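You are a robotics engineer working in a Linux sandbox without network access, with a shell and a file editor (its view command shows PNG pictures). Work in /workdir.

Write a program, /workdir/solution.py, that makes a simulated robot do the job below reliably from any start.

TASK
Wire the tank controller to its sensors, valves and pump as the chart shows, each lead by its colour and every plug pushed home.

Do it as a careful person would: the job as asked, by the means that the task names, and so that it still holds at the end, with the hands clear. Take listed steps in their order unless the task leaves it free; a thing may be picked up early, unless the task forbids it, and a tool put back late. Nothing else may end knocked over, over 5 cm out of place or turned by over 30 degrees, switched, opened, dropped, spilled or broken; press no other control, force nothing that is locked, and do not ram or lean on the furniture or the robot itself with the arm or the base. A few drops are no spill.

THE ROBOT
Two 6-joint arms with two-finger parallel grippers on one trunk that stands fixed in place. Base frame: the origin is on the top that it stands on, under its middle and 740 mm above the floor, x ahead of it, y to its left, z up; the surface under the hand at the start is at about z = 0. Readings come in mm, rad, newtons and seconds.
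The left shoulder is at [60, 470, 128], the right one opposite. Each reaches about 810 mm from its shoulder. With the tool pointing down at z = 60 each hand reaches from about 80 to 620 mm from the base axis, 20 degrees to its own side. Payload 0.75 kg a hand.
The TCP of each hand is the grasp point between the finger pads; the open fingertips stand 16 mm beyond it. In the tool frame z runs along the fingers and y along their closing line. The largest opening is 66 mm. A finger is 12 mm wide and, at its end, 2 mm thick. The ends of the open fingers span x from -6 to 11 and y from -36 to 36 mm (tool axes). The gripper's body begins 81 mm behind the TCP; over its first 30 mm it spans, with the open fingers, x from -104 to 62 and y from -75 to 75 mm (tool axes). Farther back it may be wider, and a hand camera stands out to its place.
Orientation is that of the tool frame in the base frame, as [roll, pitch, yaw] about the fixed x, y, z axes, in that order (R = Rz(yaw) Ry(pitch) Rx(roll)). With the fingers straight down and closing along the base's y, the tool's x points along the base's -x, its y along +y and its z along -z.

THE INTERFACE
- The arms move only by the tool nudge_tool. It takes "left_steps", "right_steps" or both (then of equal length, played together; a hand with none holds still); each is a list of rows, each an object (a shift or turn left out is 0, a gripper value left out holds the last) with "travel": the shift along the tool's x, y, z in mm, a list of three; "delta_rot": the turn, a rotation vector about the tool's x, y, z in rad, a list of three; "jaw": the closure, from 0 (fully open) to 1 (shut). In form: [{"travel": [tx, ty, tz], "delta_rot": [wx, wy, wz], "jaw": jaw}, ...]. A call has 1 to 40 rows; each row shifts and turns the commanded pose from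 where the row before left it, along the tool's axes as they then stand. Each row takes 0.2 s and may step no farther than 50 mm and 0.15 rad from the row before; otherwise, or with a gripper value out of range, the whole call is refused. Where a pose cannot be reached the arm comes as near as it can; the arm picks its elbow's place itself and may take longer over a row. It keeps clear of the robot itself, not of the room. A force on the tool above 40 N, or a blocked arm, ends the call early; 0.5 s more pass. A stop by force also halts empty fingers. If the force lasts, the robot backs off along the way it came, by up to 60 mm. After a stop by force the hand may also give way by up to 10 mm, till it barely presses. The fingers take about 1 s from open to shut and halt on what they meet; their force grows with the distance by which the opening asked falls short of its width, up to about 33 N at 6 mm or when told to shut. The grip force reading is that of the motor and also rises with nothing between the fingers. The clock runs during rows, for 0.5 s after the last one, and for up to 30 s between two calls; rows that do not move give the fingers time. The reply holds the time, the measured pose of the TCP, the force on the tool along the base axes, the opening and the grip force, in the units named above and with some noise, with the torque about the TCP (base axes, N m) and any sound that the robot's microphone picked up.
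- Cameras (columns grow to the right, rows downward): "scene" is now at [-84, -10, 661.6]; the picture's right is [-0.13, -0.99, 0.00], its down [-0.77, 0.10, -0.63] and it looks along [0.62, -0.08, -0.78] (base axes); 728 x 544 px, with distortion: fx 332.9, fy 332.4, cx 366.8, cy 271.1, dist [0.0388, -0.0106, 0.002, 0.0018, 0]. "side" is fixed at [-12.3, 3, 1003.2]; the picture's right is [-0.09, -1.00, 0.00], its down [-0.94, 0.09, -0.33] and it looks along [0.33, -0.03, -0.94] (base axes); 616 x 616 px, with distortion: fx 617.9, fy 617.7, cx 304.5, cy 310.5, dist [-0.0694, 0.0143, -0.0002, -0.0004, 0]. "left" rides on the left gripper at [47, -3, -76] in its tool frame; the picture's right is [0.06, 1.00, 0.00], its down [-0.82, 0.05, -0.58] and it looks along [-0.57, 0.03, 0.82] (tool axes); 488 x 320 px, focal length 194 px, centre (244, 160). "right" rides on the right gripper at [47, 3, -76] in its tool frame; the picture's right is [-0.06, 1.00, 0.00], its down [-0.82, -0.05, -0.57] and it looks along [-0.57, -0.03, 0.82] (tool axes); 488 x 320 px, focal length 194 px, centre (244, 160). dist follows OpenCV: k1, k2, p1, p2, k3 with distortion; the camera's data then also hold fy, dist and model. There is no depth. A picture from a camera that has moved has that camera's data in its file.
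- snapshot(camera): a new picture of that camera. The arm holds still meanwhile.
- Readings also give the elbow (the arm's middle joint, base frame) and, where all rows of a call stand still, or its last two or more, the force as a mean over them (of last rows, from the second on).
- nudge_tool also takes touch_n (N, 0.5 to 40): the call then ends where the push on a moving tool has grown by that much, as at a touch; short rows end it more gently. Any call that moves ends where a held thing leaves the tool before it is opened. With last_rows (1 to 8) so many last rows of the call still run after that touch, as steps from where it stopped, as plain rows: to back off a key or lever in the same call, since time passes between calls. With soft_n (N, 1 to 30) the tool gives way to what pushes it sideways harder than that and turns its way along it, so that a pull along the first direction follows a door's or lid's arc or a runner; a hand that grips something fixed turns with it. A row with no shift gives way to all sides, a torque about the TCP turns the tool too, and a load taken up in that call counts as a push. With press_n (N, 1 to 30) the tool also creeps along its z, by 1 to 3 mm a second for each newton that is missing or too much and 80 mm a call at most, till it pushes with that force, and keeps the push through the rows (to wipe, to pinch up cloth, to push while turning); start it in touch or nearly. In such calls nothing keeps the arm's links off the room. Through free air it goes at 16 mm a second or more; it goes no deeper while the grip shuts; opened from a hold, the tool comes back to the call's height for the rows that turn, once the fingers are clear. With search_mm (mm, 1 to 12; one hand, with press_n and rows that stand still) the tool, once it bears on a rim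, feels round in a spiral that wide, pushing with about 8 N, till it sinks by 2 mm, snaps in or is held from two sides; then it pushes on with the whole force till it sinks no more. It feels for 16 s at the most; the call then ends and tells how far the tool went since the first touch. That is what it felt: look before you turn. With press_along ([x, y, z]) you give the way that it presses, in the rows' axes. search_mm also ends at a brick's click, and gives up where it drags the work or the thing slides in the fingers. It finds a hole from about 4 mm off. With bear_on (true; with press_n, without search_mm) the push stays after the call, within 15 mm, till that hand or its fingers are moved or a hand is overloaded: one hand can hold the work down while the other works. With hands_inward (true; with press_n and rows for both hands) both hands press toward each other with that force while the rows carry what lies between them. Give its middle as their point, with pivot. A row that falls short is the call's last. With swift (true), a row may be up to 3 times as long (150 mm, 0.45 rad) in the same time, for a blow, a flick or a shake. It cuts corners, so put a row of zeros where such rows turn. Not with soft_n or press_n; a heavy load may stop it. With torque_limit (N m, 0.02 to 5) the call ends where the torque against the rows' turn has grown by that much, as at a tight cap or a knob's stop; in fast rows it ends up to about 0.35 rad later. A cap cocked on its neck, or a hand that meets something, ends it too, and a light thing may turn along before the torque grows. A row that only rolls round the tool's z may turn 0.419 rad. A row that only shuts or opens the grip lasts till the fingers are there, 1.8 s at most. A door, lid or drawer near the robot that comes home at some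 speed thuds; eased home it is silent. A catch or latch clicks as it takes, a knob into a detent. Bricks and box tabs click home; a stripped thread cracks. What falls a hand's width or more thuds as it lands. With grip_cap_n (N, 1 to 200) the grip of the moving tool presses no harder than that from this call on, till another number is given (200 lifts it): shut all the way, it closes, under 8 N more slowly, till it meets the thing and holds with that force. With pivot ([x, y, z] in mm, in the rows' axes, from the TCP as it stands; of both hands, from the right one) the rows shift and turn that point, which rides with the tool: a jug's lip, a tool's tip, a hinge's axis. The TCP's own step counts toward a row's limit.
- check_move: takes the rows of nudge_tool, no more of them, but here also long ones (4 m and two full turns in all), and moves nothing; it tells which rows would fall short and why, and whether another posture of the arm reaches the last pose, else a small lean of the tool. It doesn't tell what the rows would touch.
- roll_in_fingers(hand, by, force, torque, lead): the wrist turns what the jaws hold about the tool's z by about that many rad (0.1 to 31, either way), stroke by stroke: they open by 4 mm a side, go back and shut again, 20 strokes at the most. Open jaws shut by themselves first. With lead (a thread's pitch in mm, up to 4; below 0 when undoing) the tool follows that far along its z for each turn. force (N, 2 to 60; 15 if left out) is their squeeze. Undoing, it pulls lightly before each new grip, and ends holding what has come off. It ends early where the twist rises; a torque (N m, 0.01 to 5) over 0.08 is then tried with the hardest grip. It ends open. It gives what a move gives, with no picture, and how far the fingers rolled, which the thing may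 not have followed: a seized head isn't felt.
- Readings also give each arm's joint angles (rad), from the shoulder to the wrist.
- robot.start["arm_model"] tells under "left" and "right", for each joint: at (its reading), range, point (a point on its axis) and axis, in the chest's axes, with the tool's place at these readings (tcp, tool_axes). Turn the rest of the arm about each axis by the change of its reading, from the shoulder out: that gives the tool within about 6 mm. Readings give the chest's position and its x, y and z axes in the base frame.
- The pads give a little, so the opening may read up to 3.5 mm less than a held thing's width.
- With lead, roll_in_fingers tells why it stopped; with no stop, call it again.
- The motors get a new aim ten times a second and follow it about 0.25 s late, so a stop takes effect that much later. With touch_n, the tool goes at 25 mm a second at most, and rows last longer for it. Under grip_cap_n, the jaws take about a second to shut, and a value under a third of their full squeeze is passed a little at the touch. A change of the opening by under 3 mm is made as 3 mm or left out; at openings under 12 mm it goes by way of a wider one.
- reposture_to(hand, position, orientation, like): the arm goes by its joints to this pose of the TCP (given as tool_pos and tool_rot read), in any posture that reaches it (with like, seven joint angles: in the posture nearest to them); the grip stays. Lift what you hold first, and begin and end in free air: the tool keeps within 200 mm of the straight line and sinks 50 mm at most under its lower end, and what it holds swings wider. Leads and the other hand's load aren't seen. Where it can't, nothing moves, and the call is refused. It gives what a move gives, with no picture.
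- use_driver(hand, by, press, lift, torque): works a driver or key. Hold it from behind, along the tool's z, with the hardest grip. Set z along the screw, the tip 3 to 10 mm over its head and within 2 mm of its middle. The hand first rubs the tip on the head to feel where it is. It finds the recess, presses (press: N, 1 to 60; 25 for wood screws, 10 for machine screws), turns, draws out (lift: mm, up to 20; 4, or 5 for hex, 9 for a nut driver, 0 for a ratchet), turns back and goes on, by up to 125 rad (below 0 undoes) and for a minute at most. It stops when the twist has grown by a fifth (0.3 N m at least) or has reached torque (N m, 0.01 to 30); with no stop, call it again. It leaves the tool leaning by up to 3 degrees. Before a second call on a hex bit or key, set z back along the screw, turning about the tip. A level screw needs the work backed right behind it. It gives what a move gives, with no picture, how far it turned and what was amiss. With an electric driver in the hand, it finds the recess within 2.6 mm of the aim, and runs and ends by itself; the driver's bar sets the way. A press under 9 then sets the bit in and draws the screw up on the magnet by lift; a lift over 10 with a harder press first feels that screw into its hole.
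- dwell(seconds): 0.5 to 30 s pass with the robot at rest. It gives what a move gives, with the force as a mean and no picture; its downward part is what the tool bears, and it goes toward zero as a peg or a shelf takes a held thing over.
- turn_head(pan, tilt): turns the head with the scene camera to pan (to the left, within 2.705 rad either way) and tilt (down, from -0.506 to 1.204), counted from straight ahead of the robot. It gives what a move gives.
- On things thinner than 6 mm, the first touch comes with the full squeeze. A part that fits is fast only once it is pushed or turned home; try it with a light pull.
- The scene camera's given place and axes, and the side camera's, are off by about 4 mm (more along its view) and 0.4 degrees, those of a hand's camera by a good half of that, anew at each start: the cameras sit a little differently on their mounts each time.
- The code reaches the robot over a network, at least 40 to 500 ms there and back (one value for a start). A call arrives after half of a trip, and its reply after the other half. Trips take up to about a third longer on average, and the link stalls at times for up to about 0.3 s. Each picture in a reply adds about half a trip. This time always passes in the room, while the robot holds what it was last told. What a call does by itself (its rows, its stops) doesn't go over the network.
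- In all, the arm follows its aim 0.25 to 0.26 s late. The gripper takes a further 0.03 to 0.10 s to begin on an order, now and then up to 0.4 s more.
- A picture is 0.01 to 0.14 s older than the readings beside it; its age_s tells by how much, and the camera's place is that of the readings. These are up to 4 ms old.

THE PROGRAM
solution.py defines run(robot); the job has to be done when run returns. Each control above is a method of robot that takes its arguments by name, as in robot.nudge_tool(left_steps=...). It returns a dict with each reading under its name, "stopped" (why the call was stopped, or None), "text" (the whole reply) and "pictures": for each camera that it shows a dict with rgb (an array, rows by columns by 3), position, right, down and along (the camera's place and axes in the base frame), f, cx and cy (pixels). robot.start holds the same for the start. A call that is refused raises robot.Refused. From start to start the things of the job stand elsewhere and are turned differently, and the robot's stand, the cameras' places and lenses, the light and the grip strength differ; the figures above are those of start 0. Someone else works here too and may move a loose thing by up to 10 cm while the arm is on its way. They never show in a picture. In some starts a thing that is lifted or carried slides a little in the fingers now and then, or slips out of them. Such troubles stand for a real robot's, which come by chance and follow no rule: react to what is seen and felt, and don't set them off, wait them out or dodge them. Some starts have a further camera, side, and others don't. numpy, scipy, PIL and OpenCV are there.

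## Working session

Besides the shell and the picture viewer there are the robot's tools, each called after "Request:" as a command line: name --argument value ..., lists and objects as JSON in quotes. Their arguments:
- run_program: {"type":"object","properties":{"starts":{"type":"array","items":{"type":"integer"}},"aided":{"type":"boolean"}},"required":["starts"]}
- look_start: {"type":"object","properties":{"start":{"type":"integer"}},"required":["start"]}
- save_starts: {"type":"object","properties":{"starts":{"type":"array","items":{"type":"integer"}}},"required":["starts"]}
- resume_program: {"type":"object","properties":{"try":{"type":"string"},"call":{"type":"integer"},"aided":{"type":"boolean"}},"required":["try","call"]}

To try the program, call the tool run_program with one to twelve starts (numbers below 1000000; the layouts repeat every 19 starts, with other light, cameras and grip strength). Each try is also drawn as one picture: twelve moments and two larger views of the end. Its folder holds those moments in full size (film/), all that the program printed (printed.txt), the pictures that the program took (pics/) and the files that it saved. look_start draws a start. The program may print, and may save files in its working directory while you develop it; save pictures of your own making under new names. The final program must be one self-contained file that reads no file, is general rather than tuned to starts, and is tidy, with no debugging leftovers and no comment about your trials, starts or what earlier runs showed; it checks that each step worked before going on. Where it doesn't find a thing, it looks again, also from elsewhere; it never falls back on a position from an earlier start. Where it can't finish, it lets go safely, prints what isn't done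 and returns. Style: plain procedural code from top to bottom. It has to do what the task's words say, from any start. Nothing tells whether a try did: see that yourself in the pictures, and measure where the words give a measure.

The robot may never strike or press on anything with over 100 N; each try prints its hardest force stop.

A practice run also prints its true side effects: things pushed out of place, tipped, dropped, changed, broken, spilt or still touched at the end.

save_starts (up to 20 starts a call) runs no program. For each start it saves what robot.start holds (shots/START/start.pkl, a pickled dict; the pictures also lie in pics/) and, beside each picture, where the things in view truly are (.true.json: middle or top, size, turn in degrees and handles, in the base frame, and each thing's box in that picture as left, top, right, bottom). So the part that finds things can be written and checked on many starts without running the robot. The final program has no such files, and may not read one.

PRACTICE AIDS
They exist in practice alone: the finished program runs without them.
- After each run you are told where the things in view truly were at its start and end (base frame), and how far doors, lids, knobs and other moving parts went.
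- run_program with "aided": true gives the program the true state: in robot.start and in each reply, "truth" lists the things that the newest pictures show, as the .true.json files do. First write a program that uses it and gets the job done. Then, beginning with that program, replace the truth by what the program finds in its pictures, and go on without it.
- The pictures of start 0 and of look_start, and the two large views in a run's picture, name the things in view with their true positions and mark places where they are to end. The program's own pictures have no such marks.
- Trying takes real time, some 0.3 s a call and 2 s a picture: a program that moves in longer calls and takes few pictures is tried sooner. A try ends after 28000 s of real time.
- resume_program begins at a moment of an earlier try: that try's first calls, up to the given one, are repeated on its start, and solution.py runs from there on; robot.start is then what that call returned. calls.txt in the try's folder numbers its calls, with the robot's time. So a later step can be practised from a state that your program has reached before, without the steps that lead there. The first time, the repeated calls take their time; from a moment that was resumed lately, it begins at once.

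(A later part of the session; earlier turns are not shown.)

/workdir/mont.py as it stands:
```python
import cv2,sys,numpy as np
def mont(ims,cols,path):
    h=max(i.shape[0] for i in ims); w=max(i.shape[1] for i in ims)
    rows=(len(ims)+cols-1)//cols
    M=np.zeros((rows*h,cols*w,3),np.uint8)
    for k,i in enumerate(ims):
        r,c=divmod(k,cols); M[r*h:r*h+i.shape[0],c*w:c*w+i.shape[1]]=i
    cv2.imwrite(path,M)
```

View /workdir/runs/002_start0/film.png

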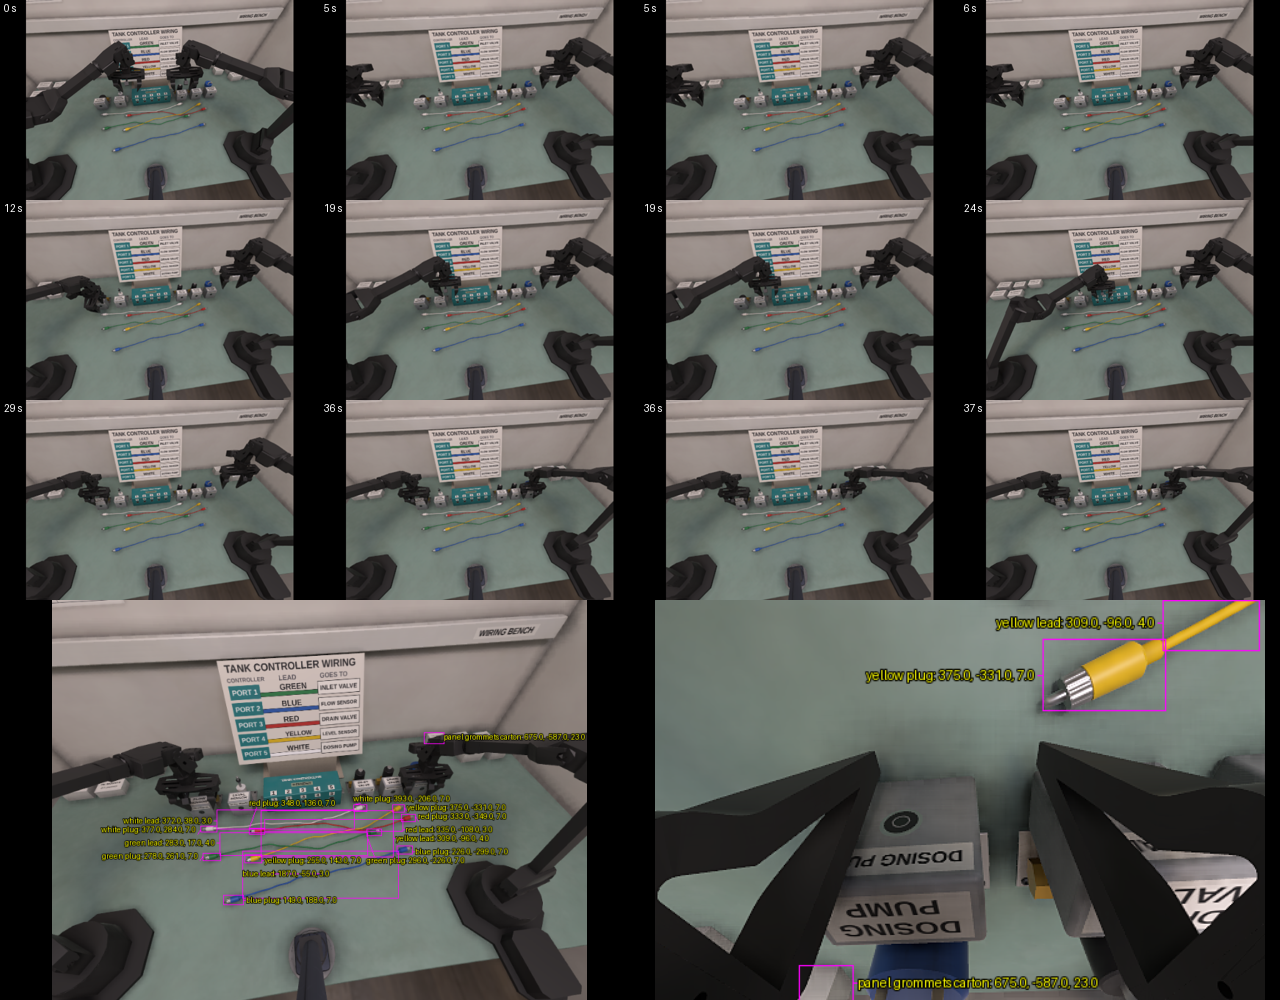

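```bash
cd /workdir; python3 -c "
from mont import *
import glob
f=sorted(glob.glob('runs/002_start0/pics/0*_left.png'))[1:]+sorted(glob.glob('runs/002_start0/pics/0*_right.png'))[1:]
ims=[cv2.putText(cv2.imread(x),x[-14:],(5,15),0,0.5,(0,0,255)) for x in f]
mont(ims,4,'v/a.png')
im=cv2.imread('runs/002_start0/pics/033_right.png')
cv2.imwrite('v/b.png',cv2.resize(im,None,fx=3,fy=3,interpolation=cv2.INTER_CUBIC))
"
```

```text
(no output)
```

View /workdir/v/a.png

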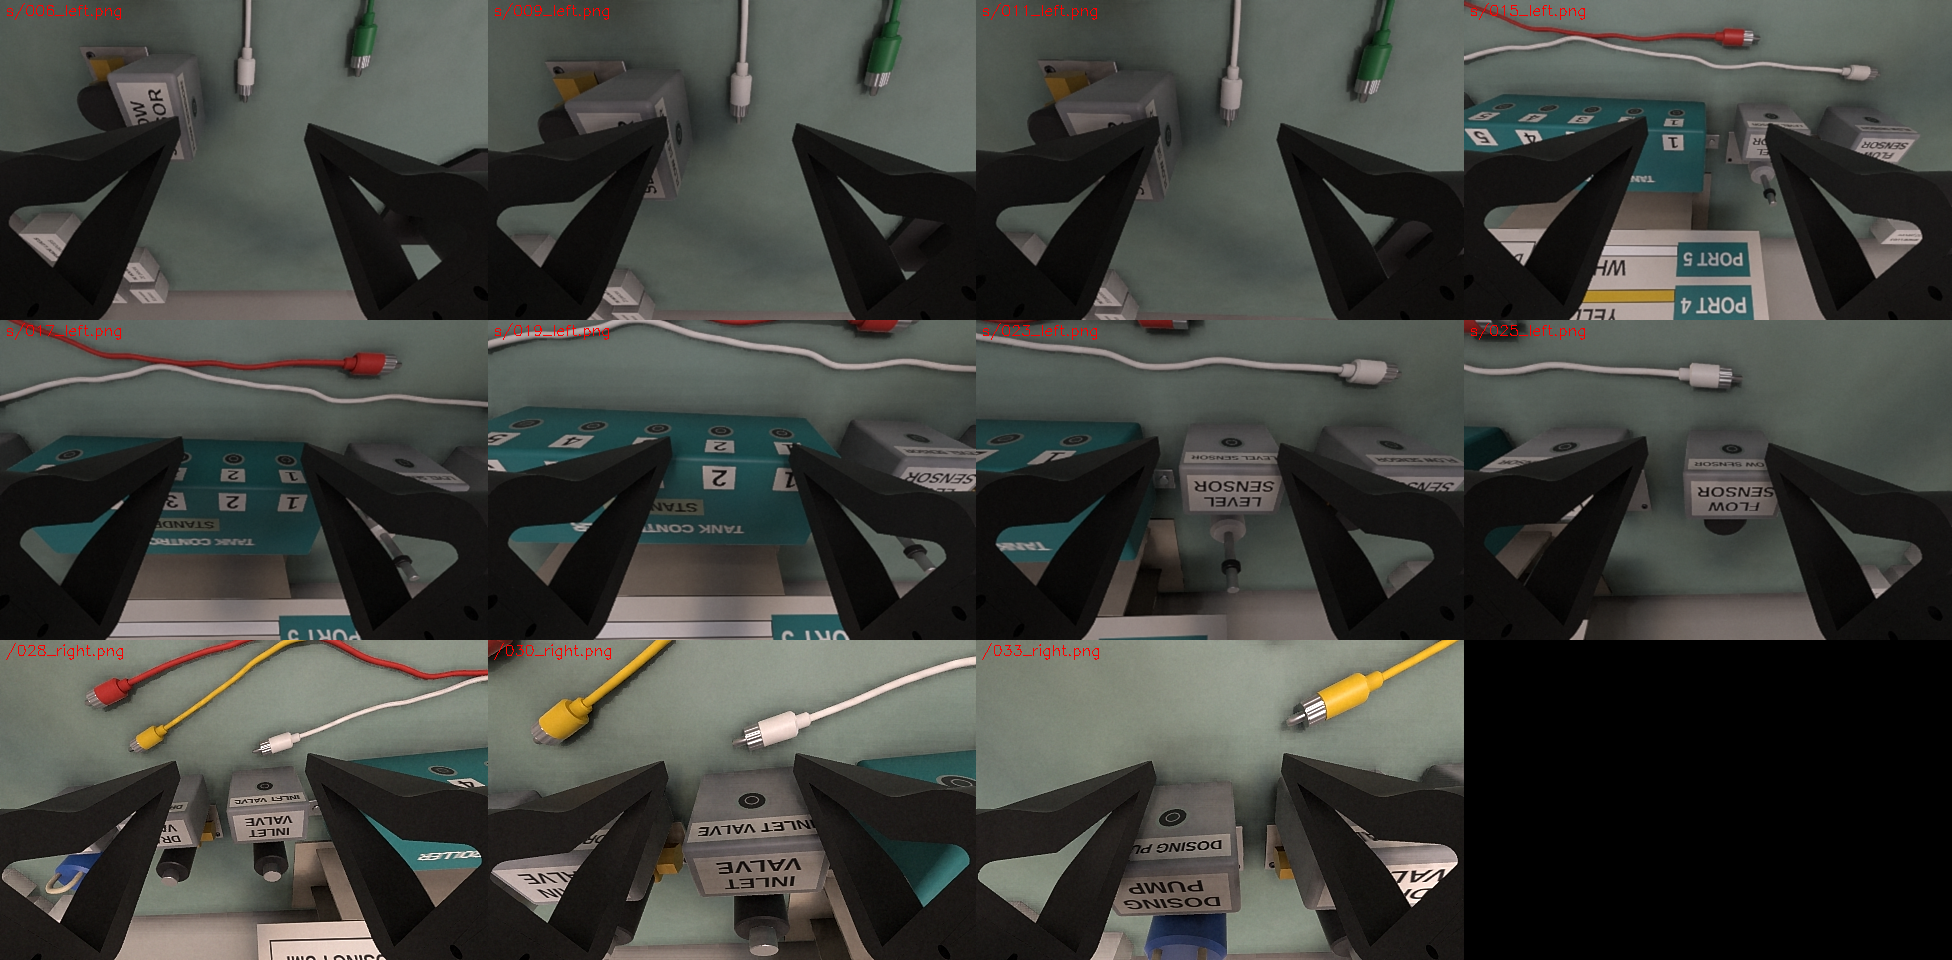

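View /workdir/v/b.png

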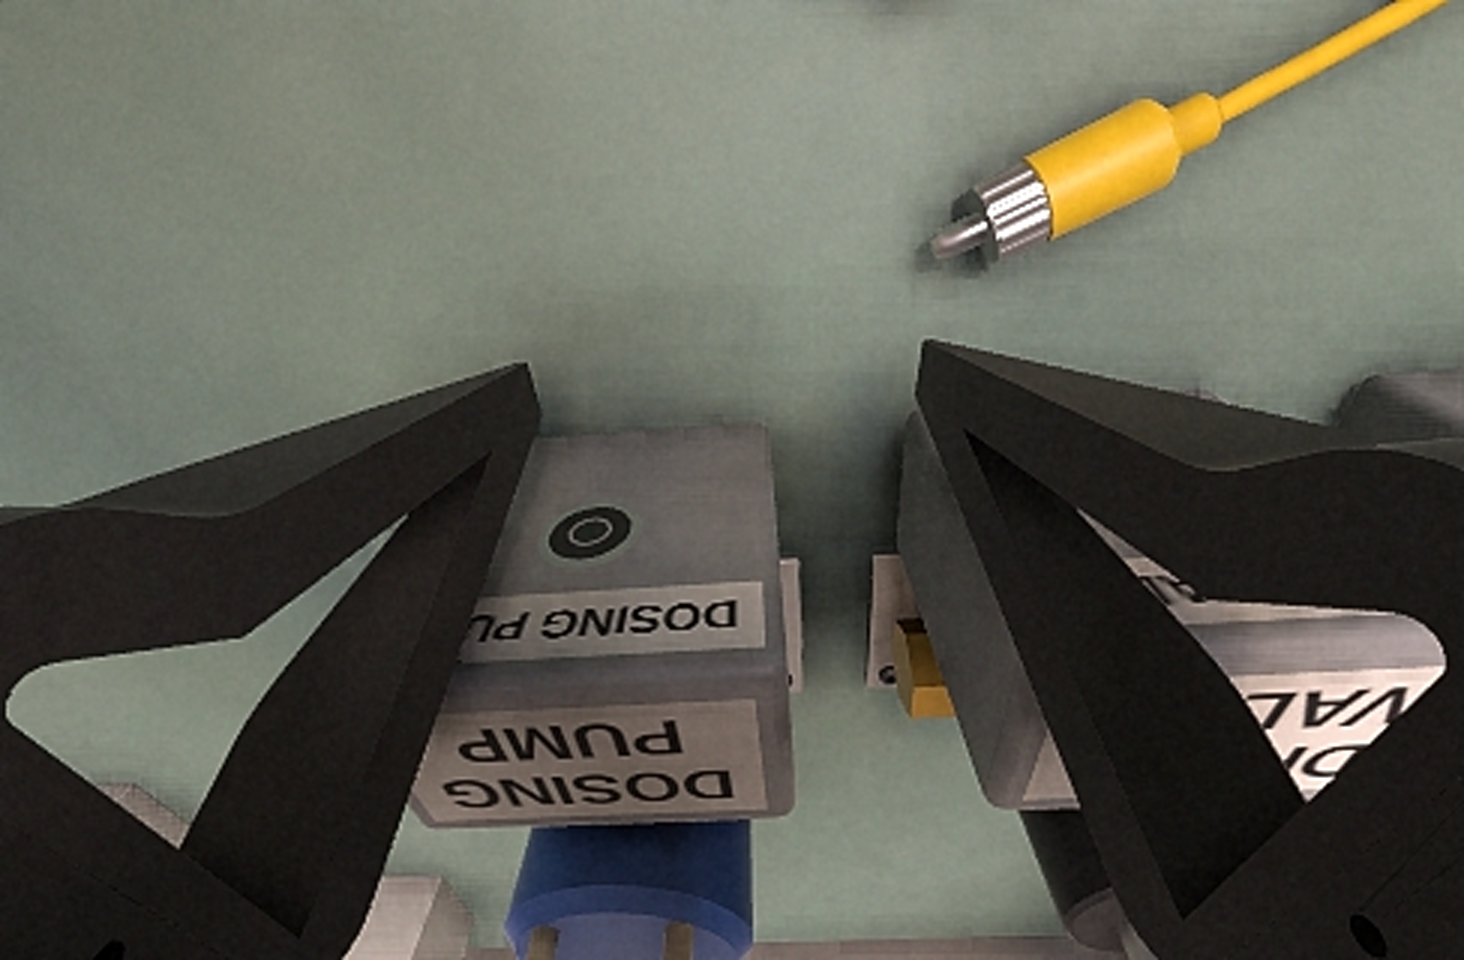

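```bash
cd /workdir; cat > dv.py <<'E'
import numpy as np, cv2, json, pickle, glob, os
from mont import mont
from scipy.spatial.transform import Rotation as Rot
def load(p):
    p=p[:-4] if p.endswith('.png') else p
    c=json.load(open(p+'.json'))
    c={k:(np.array(v,float) if isinstance(v,list) else v) for k,v in c.items()}
    c['rgb']=cv2.imread(p+'.png')[...,::-1].copy()
    return c
def axes(c):
    U,_,V=np.linalg.svd(np.array([c['right'],c['down'],c['along']]).T); return U@V
def proj(c,P):
    q=(np.asarray(P,float)-c['position'])@axes(c)
    x,y=q[...,0]/q[...,2],q[...,1]/q[...,2]
    if 'dist' in c:
        k1,k2,p1,p2,k3=c['dist']; r=x*x+y*y; g=1+r*(k1+r*(k2+r*k3))
        x,y=x*g+2*p1*x*y+p2*(r+2*x*x), y*g+p1*(r+2*y*y)+2*p2*x*y
    return np.stack([c['f']*x+c['cx'],c.get('fy',c['f'])*y+c['cy']],-1)
def ray(c,uv):
    K=np.array([[c['f'],0,c['cx']],[0,c.get('fy',c['f']),c['cy']],[0,0,1]])
    q=cv2.undistortPoints(np.array(uv,float).reshape(-1,1,2),K,c.get('dist',np.zeros(5))).reshape(-1,2)
    d=np.c_[q,np.ones(len(q))]@axes(c).T
    return (d/np.linalg.norm(d,axis=1,keepdims=True)).reshape(np.shape(uv)[:-1]+(3,))
def hit(c,uv,ax,val):
    d=ray(c,uv); return c['position']+d*((val-c['position'][ax])/d[...,ax])[...,None]
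def warp(c,o,u,v,w,h):
    j,i=np.meshgrid(np.arange(w),np.arange(h))
    uv=proj(c,np.array(o)+j[...,None]*np.array(u)+i[...,None]*np.array(v)).astype(np.float32)
    return cv2.remap(c['rgb'],uv[...,0],uv[...,1],cv2.INTER_CUBIC)
def save(n,rgb): cv2.imwrite('/workdir/v/'+n+'.png',np.ascontiguousarray(rgb[...,::-1]) if rgb.ndim==3 else rgb)
def up(im,k): return cv2.resize(im,None,fx=k,fy=k,interpolation=cv2.INTER_CUBIC)
E
python3 -c "
from dv import *
c=load('runs/002_start0/pics/004_scene')
a=warp(c,[700,400,0],[0,-.5,0],[-.5,0,0],1800,800)
for x in range(300,700,20): cv2.putText(a,str(x),(0,(700-x)*2),0,.4,(255,255,0)); cv2.line(a,(30,(700-x)*2),(1800,(700-x)*2),(255,255,0),1) if x in(420,440) else 0
b=warp(c,[430,400,160],[0,-.5,0],[0,0,-.5],1800,360)
for z in range(0,160,20): cv2.putText(b,str(z),(0,(160-z)*2),0,.4,(255,255,0))
for y in range(-500,400,50): cv2.putText(b,'|'+str(y),((400-y)*2,350),0,.4,(255,255,0))
save('a',np.vstack([a,b]))
"
```

```text
(no output)
```

View /workdir/v/a.png

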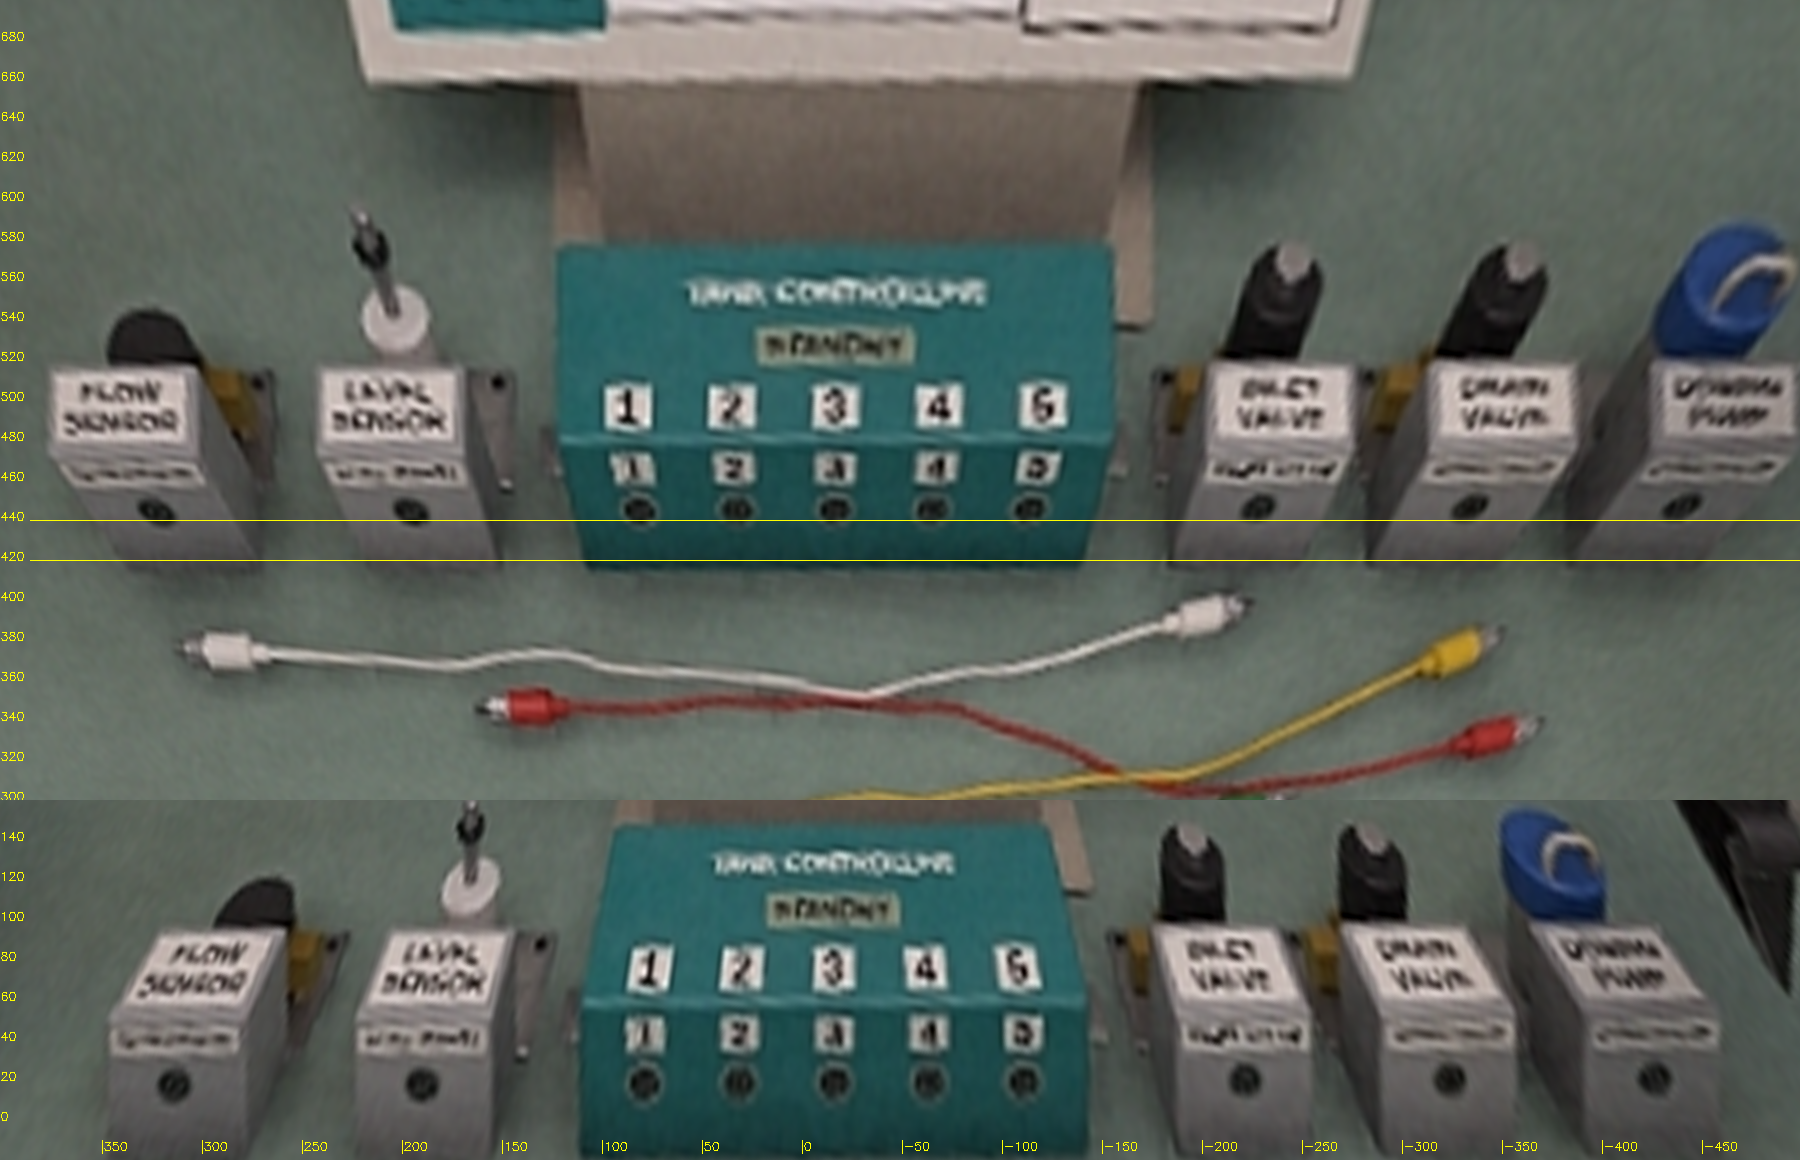

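```bash
cd /workdir; python3 -c "
from dv import *
out=[]
for s in range(19):
    c=load(f'shots/{s}/pics/000_scene')
    t=[x for x in json.load(open(f'shots/{s}/pics/000_scene.true.json'))['things'] if 'chart' in x['name']]
    cx,cy=t[0]['centre'][:2] if t else (584,70)
    b=warp(c,[cx-219,cy+420,90],[0,-.5,0],[0,0,-.5],1760,200)
    b=np.clip(b*(130/np.median(b)),0,255).astype(np.uint8)
    cv2.putText(b,str(s),(0,20),0,.7,(255,255,0))
    for y in (0,46,92,-46,-92,200,320,-200,-300,-400):
        cv2.line(b,((420-y)*2,130),((420-y)*2,200),(255,255,0))
    cv2.line(b,(0,108),(1760,108),(255,0,0))
    out.append(b[40:])
save('a',np.vstack(out[:10])); save('b',np.vstack(out[10:]))
"
```

```text
(no output)
```

View /workdir/v/a.png

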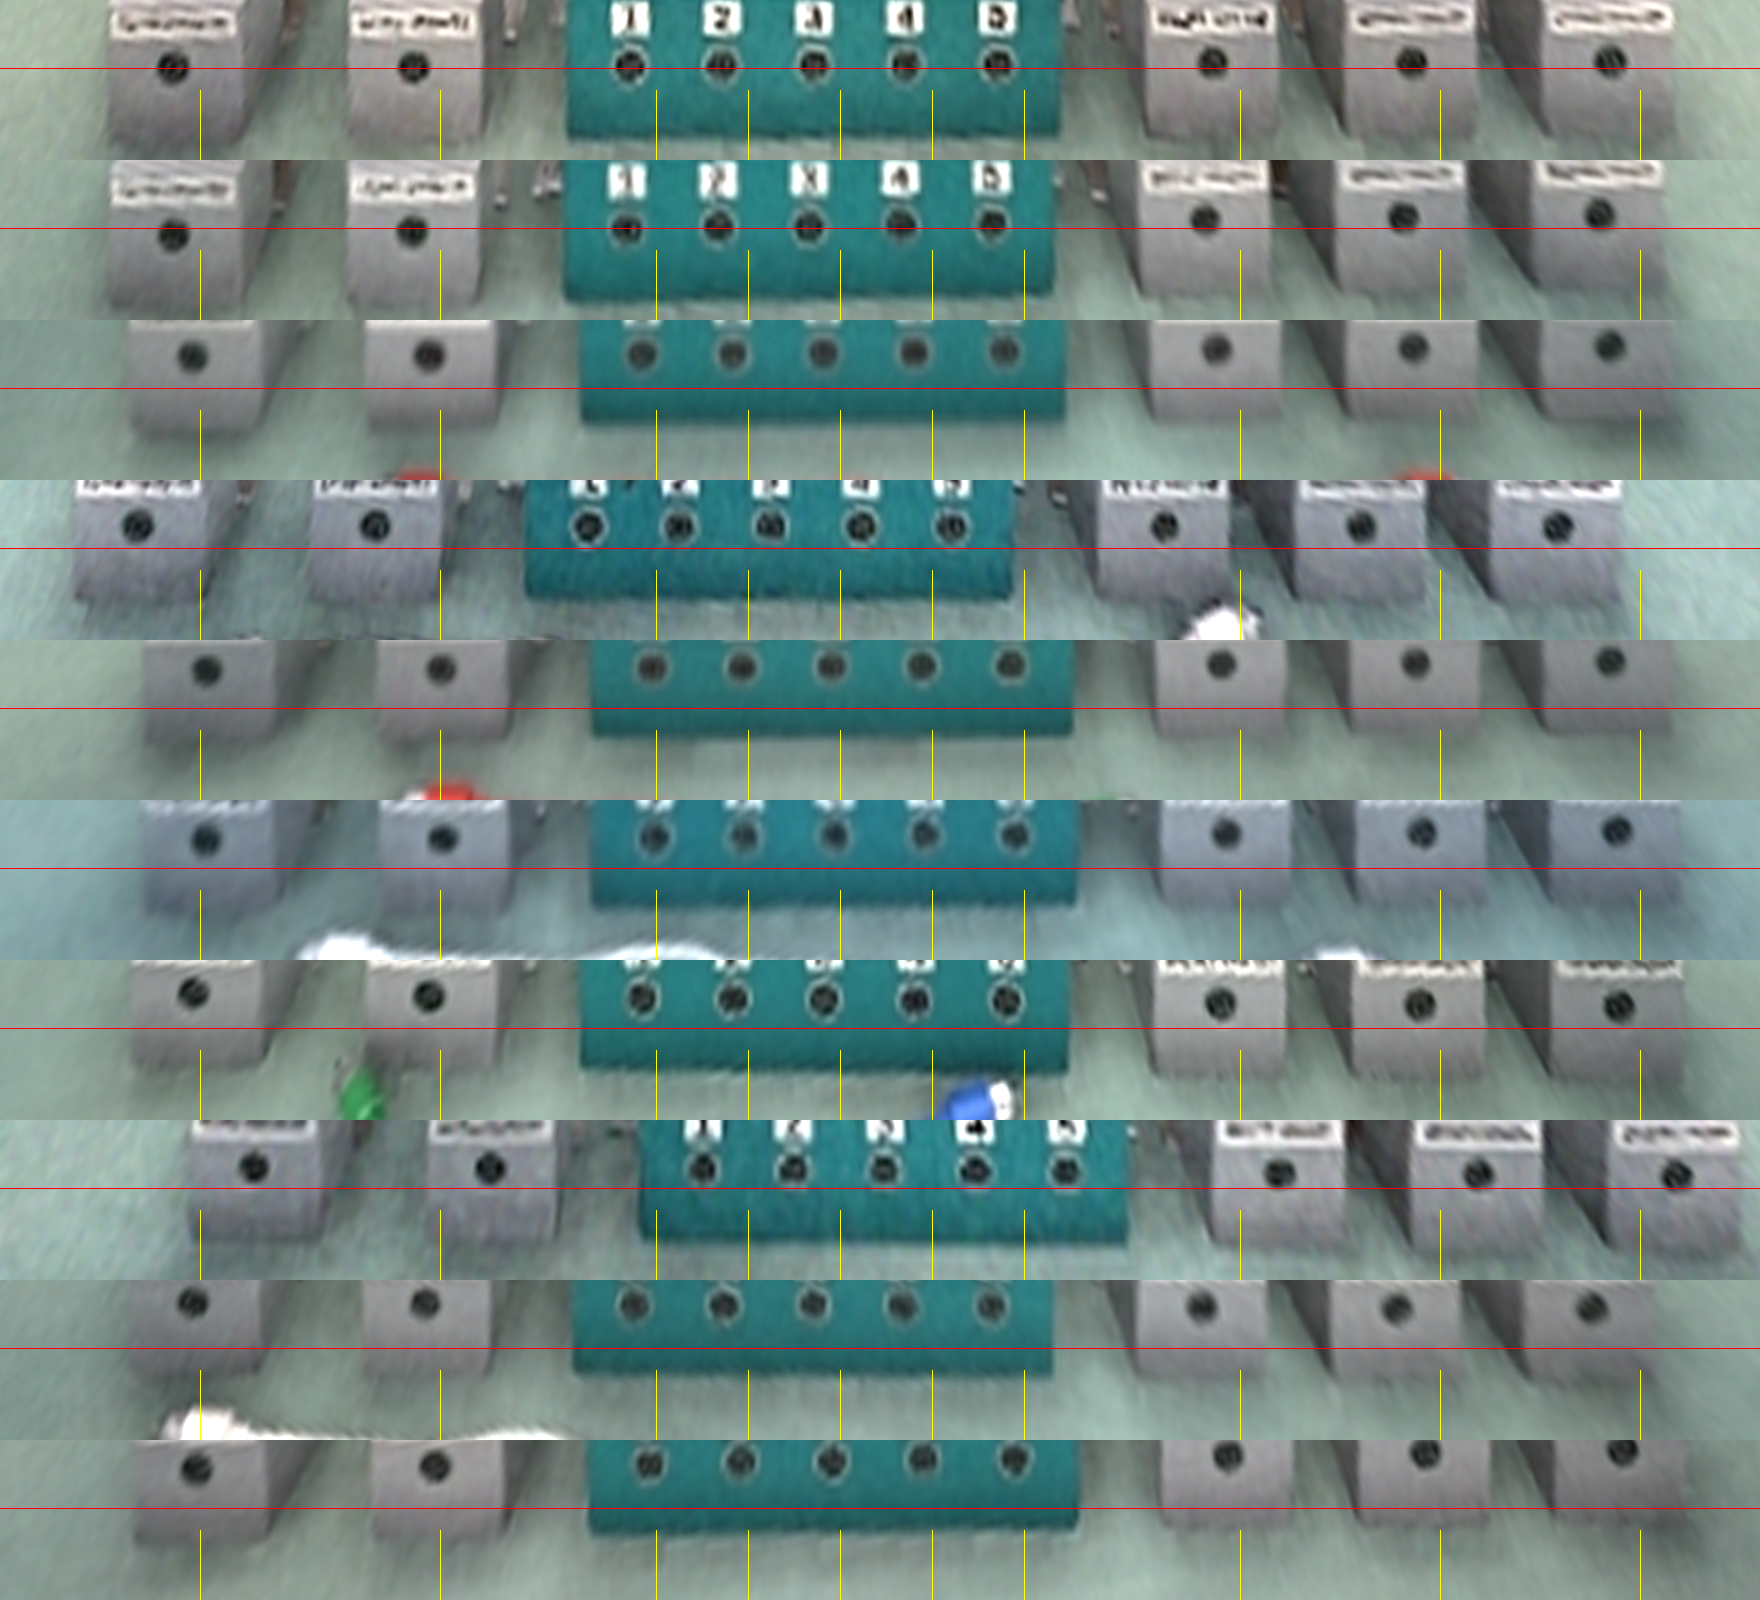

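```bash
cd /workdir; cat > ex.py <<'E'
import numpy as np, pickle, os, time
from scipy.spatial.transform import Rotation as Rot
def pose(r,h): return np.array(r[h+'_tool_pos'],float), Rot.from_euler('xyz',r[h+'_tool_rot']).as_matrix()
def down(yaw=0,pitch=0,roll=0):
    return Rot.from_euler('xyz',[roll,pitch,yaw],degrees=True).as_matrix()@np.diag([-1.,1,-1])
def rows(p0,R0,p1,R1,step=30,rs=0.12,jaw=None):
    w=Rot.from_matrix(R0.T@R1).as_rotvec()
    n=int(max(1,np.ceil(np.linalg.norm(p1-p0)/step),np.ceil(np.linalg.norm(w)/rs)))
    out=[];R=R0
    for i in range(n):
        d={'travel':[float(v) for v in R.T@(p1-p0)/n],'delta_rot':[float(v) for v in w/n]}
        if jaw is not None: d['jaw']=jaw
        out.append(d); R=R@Rot.from_rotvec(w/n).as_matrix()
    return out
class X:
    def __init__(s,robot):
        s.robot=robot; s.r=robot.start; s.cmd={h:pose(s.r,h) for h in('left','right')}; s.LOG=[]
    def go(s,h,p=None,R=None,step=30,jaw=None,hold=0,**k):
        p=s.cmd[h][0] if p is None else np.array(p,float); R=s.cmd[h][1] if R is None else R
        r=s.robot.nudge_tool(**{h+'_steps':rows(*s.cmd[h],p,R,step,jaw=jaw)+[{}]*hold},**k)
        s.cmd[h]=(p,R); s.r=r
        q,Q=pose(r,h)
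        print('go',h,p.round(1),'at',q,'err',(q-p).round(1),np.degrees(Rot.from_matrix(Q@R.T).as_rotvec()).round(2),'t',r['time_s'],'F',r[h+'_force'],'w',r[h+'_grip_width'],r[h+'_gripper_force'],r['stopped'] or '')
        extra=[l for l in r['text'].split('\n') if not l.startswith(('left','right','chest','head','time'))]
        if extra: print('   ',extra)
        if r['stopped'] and 'measured' in r['stopped']: s.cmd[h]=(q,Q)
        s.LOG.append(dict(kind='go',hand=h,cmd=(p,R),r=r))
        return r
    def by(s,h,d,**k): return s.go(h,s.cmd[h][0]+d,**k)
    def snap(s,c,tag=''):
        r=s.robot.snapshot(camera=c); s.LOG.append(dict(kind='snap',cam=c,tag=tag,pic=r['pictures'][c],r=s.r,cmd=dict(s.cmd),truth=r.get('truth'))); return r
    def done(s): pickle.dump(s.LOG,open('log.pkl','wb'))
E
cat > solution.py <<'E'
import sys; sys.path.insert(0,'/workdir')
from ex import *
def run(robot):
    x=X(robot)
    x.go('right',[250,-400,243],down())
    for h,sg in(('left',1),('right',-1)):
        for p,a in [((300,0,160),(0,-15,0)),((300,0,100),(0,0,0)),((330,50,90),(0,0,0)),((360,50,60),(0,0,0)),((360,-50,60),(0,0,0)),((330,-50,60),(0,-20,0)),((300,0,60),(0,-25,0)),((300,0,90),(30,-10,0)),((300,0,90),(-30,-10,0)),((340,0,130),(60*sg,0,0)),((340,0,130),(90*sg,0,0)),((400,0,170),(0,0,0)),((370,0,130),(0,0,0)),((360,0,60),(0,0,0))]:
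            x.go(h,p,down(*a)); x.snap(h,'cal')
        for ax in range(3):
            for d in [2]*4+[-2]*7+[2]*3:
                x.by(h,np.eye(3)[ax]*d); x.snap(h,'step')
        x.go(h,(330,0,130),down())
        for y in ((180,295) if sg>0 else (-210,-307,-405)):
            for p,a in [((330,y,110),(0,0,0)),((360,y,55),(0,0,0)),((340,y+20,60),(0,-20,0))]:
                x.go(h,p,down(*a)); x.snap(h,'dev')
        x.go(h,[250,400*sg,243],down())
    x.snap('scene'); x.snap('side')
    x.done()
E
```

```text
(no output)
```

Request:
run_program --starts '[0]'

```text
start 0: the program ran to its end; ended at 242 s after 261 calls; force stops 0; side effects: none; picture: runs/003_start0/film.png
truly, at the start (base frame, mm): blue lead middle [187.0, -55.0, 3.0]; blue plug middle [149.0, 188.0, 7.0], turned -178.0 degrees; blue plug middle [226.0, -299.0, 7.0], turned -177.0 degrees; yellow lead middle [309.0, -96.0, 4.0]; yellow plug middle [255.0, 143.0, 7.0], turned -173.0 degrees; yellow plug middle [375.0, -331.0, 7.0], turned -173.0 degrees; green lead middle [283.0, 17.0, 4.0]; green plug middle [278.0, 261.0, 7.0], turned -176.0 degrees; green plug middle [296.0, -226.0, 7.0], turned -174.0 degrees; red lead middle [335.0, -108.0, 3.0]; red plug middle [348.0, 136.0, 7.0], turned 170.0 degrees; red plug middle [333.0, -349.0, 7.0], turned -171.0 degrees; white lead middle [372.0, 38.0, 3.0]; white plug middle [377.0, 284.0, 7.0], turned 169.0 degrees; white plug middle [393.0, -206.0, 7.0], turned -176.0 degrees; wiring chart middle [634.0, -30.0, 187.0], turned -90.0 degrees
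truly, at the end (base frame, mm): blue lead middle [187.0, -55.0, 3.0]; blue plug middle [149.0, 188.0, 7.0], turned -178.0 degrees; blue plug middle [226.0, -299.0, 7.0], turned -177.0 degrees; yellow lead middle [309.0, -96.0, 4.0]; yellow plug middle [255.0, 143.0, 7.0], turned -173.0 degrees; yellow plug middle [375.0, -331.0, 7.0], turned -173.0 degrees; green lead middle [283.0, 17.0, 4.0]; green plug middle [278.0, 261.0, 7.0], turned -176.0 degrees; green plug middle [296.0, -226.0, 7.0], turned -174.0 degrees; red lead middle [335.0, -108.0, 3.0]; red plug middle [348.0, 136.0, 7.0], turned 170.0 degrees; red plug middle [333.0, -349.0, 7.0], turned -171.0 degrees; white lead middle [372.0, 38.0, 3.0]; white plug middle [377.0, 284.0, 7.0], turned 169.0 degrees; white plug middle [393.0, -206.0, 7.0], turned -176.0 degrees
 64.8] err [-30.8  14.8   4.8] [  0.17  -0.16 -29.08] t 207.8 F [0.4, 2.6, 1.7] w 66.0 0.1 
go right [360.   0.  58.] at [329.3  15.1  64.4] err [-30.7  15.1   6.4] [  0.28  -0.19 -29.08] t 209.3 F [-0.2, 0.1, 1.7] w 66.0 0.2 
go right [360.   0.  56.] at [329.2  14.3  60.4] err [-30.8  14.3   4.4] [  0.17  -0.16 -29.08] t 211.1 F [0.5, 1.1, 1.3] w 66.0 0.0 
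go right [360.   0.  54.] at [329.5  14.7  60.1] err [-30.5  14.7   6.1] [  0.28  -0.19 -29.08] t 212.7 F [0.6, 1.4, 2.3] w 66.0 0.2 
go right [360.   0.  56.] at [329.2  14.2  59. ] err [-30.8  14.2   3. ] [  0.17  -0.16 -29.08] t 214.2 F [-2.0, -5.9, -0.2] w 66.0 0.1 
go right [360.   0.  58.] at [328.7  13.2  59.1] err [-31.3  13.2   1.1] [ -0.12  -0.09 -29.14] t 215.8 F [-3.5, -5.9, -0.8] w 66.0 0.0 
go right [360.   0.  60.] at [328.7  13.4  59.8] err [-31.3  13.4  -0.2] [ -0.12  -0.09 -29.14] t 217.4 F [-3.4, -6.6, -1.5] w 66.0 0.0 
go right [330.   0. 130.] at [301.2  27.2 126.5] err [-28.8  27.2  -3.5] [ -0.23  -0.06 -28.91] t 219.4 F [-3.4, -5.8, -1.9] w 66.0 0.1 
go right [ 330. -210.  110.] at [ 202.2 -155.5  110.9] err [-127.8   54.5    0.9] [-4.000e-01 -2.000e-02 -2.914e+01] t 221.8 F [3.0, 4.4, 0.2] w 66.0 0.1 
go right [ 360. -210.   55.] at [ 229.  -167.3   62.6] err [-131.    42.7    7.6] [  0.68  -0.3  -29.08] t 223.8 F [-0.2, 0.3, 1.6] w 66.0 0.1 
go right [ 340. -190.   60.] at [ 221.  -144.1   65.1] err [-119.    45.9    5.1] [  0.38   0.03 -28.95] t 225.8 F [-1.3, -3.5, -0.7] w 66.0 0.1 
go right [ 330. -307.  110.] at [ 155.9 -238.8  111.6] err [-174.1   68.2    1.6] [  0.37  -0.57 -28.79] t 228.3 F [0.6, 4.8, -1.0] w 66.0 0.0 
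go right [ 360. -307.   55.] at [ 183.2 -253.5   59.8] err [-176.8   53.5    4.8] [  0.78  -0.38 -28.68] t 230.2 F [0.3, -0.1, 2.1] w 66.0 0.1 
go right [ 340. -287.   60.] at [ 173.3 -228.7   61.5] err [-166.7   58.3    1.5] [  0.56   0.28 -29.15] t 232.2 F [-0.9, -4.6, -0.9] w 66.0 0.0 
go right [ 330. -405.  110.] at [ 107.6 -321.9  113. ] err [-222.4   83.1    3. ] [  0.91  -0.77 -28.96] t 234.5 F [0.0, 2.5, -0.1] w 66.0 0.0 
go right [ 360. -405.   55.] at [ 123.8 -333.    82.5] err [-236.2   72.    27.5] [  0.88  -0.65 -29.02] t 236.3 F [-0.3, 0.2, 1.7] w 66.0 0.0 
go right [ 340. -385.   60.] at [ 115.9 -308.6   83.4] err [-224.1   76.4   23.4] [  0.3   -0.07 -29.09] t 238.2 F [1.3, -2.7, -1.5] w 66.0 0.2 
go right [ 250. -400.  243.] at [  28.  -279.1  264.4] err [-222.   120.9   21.4] [  0.45  -1.19 -28.79] t 241.0 F [1.1, -1.7, -2.2] w 66.0 0.0
```

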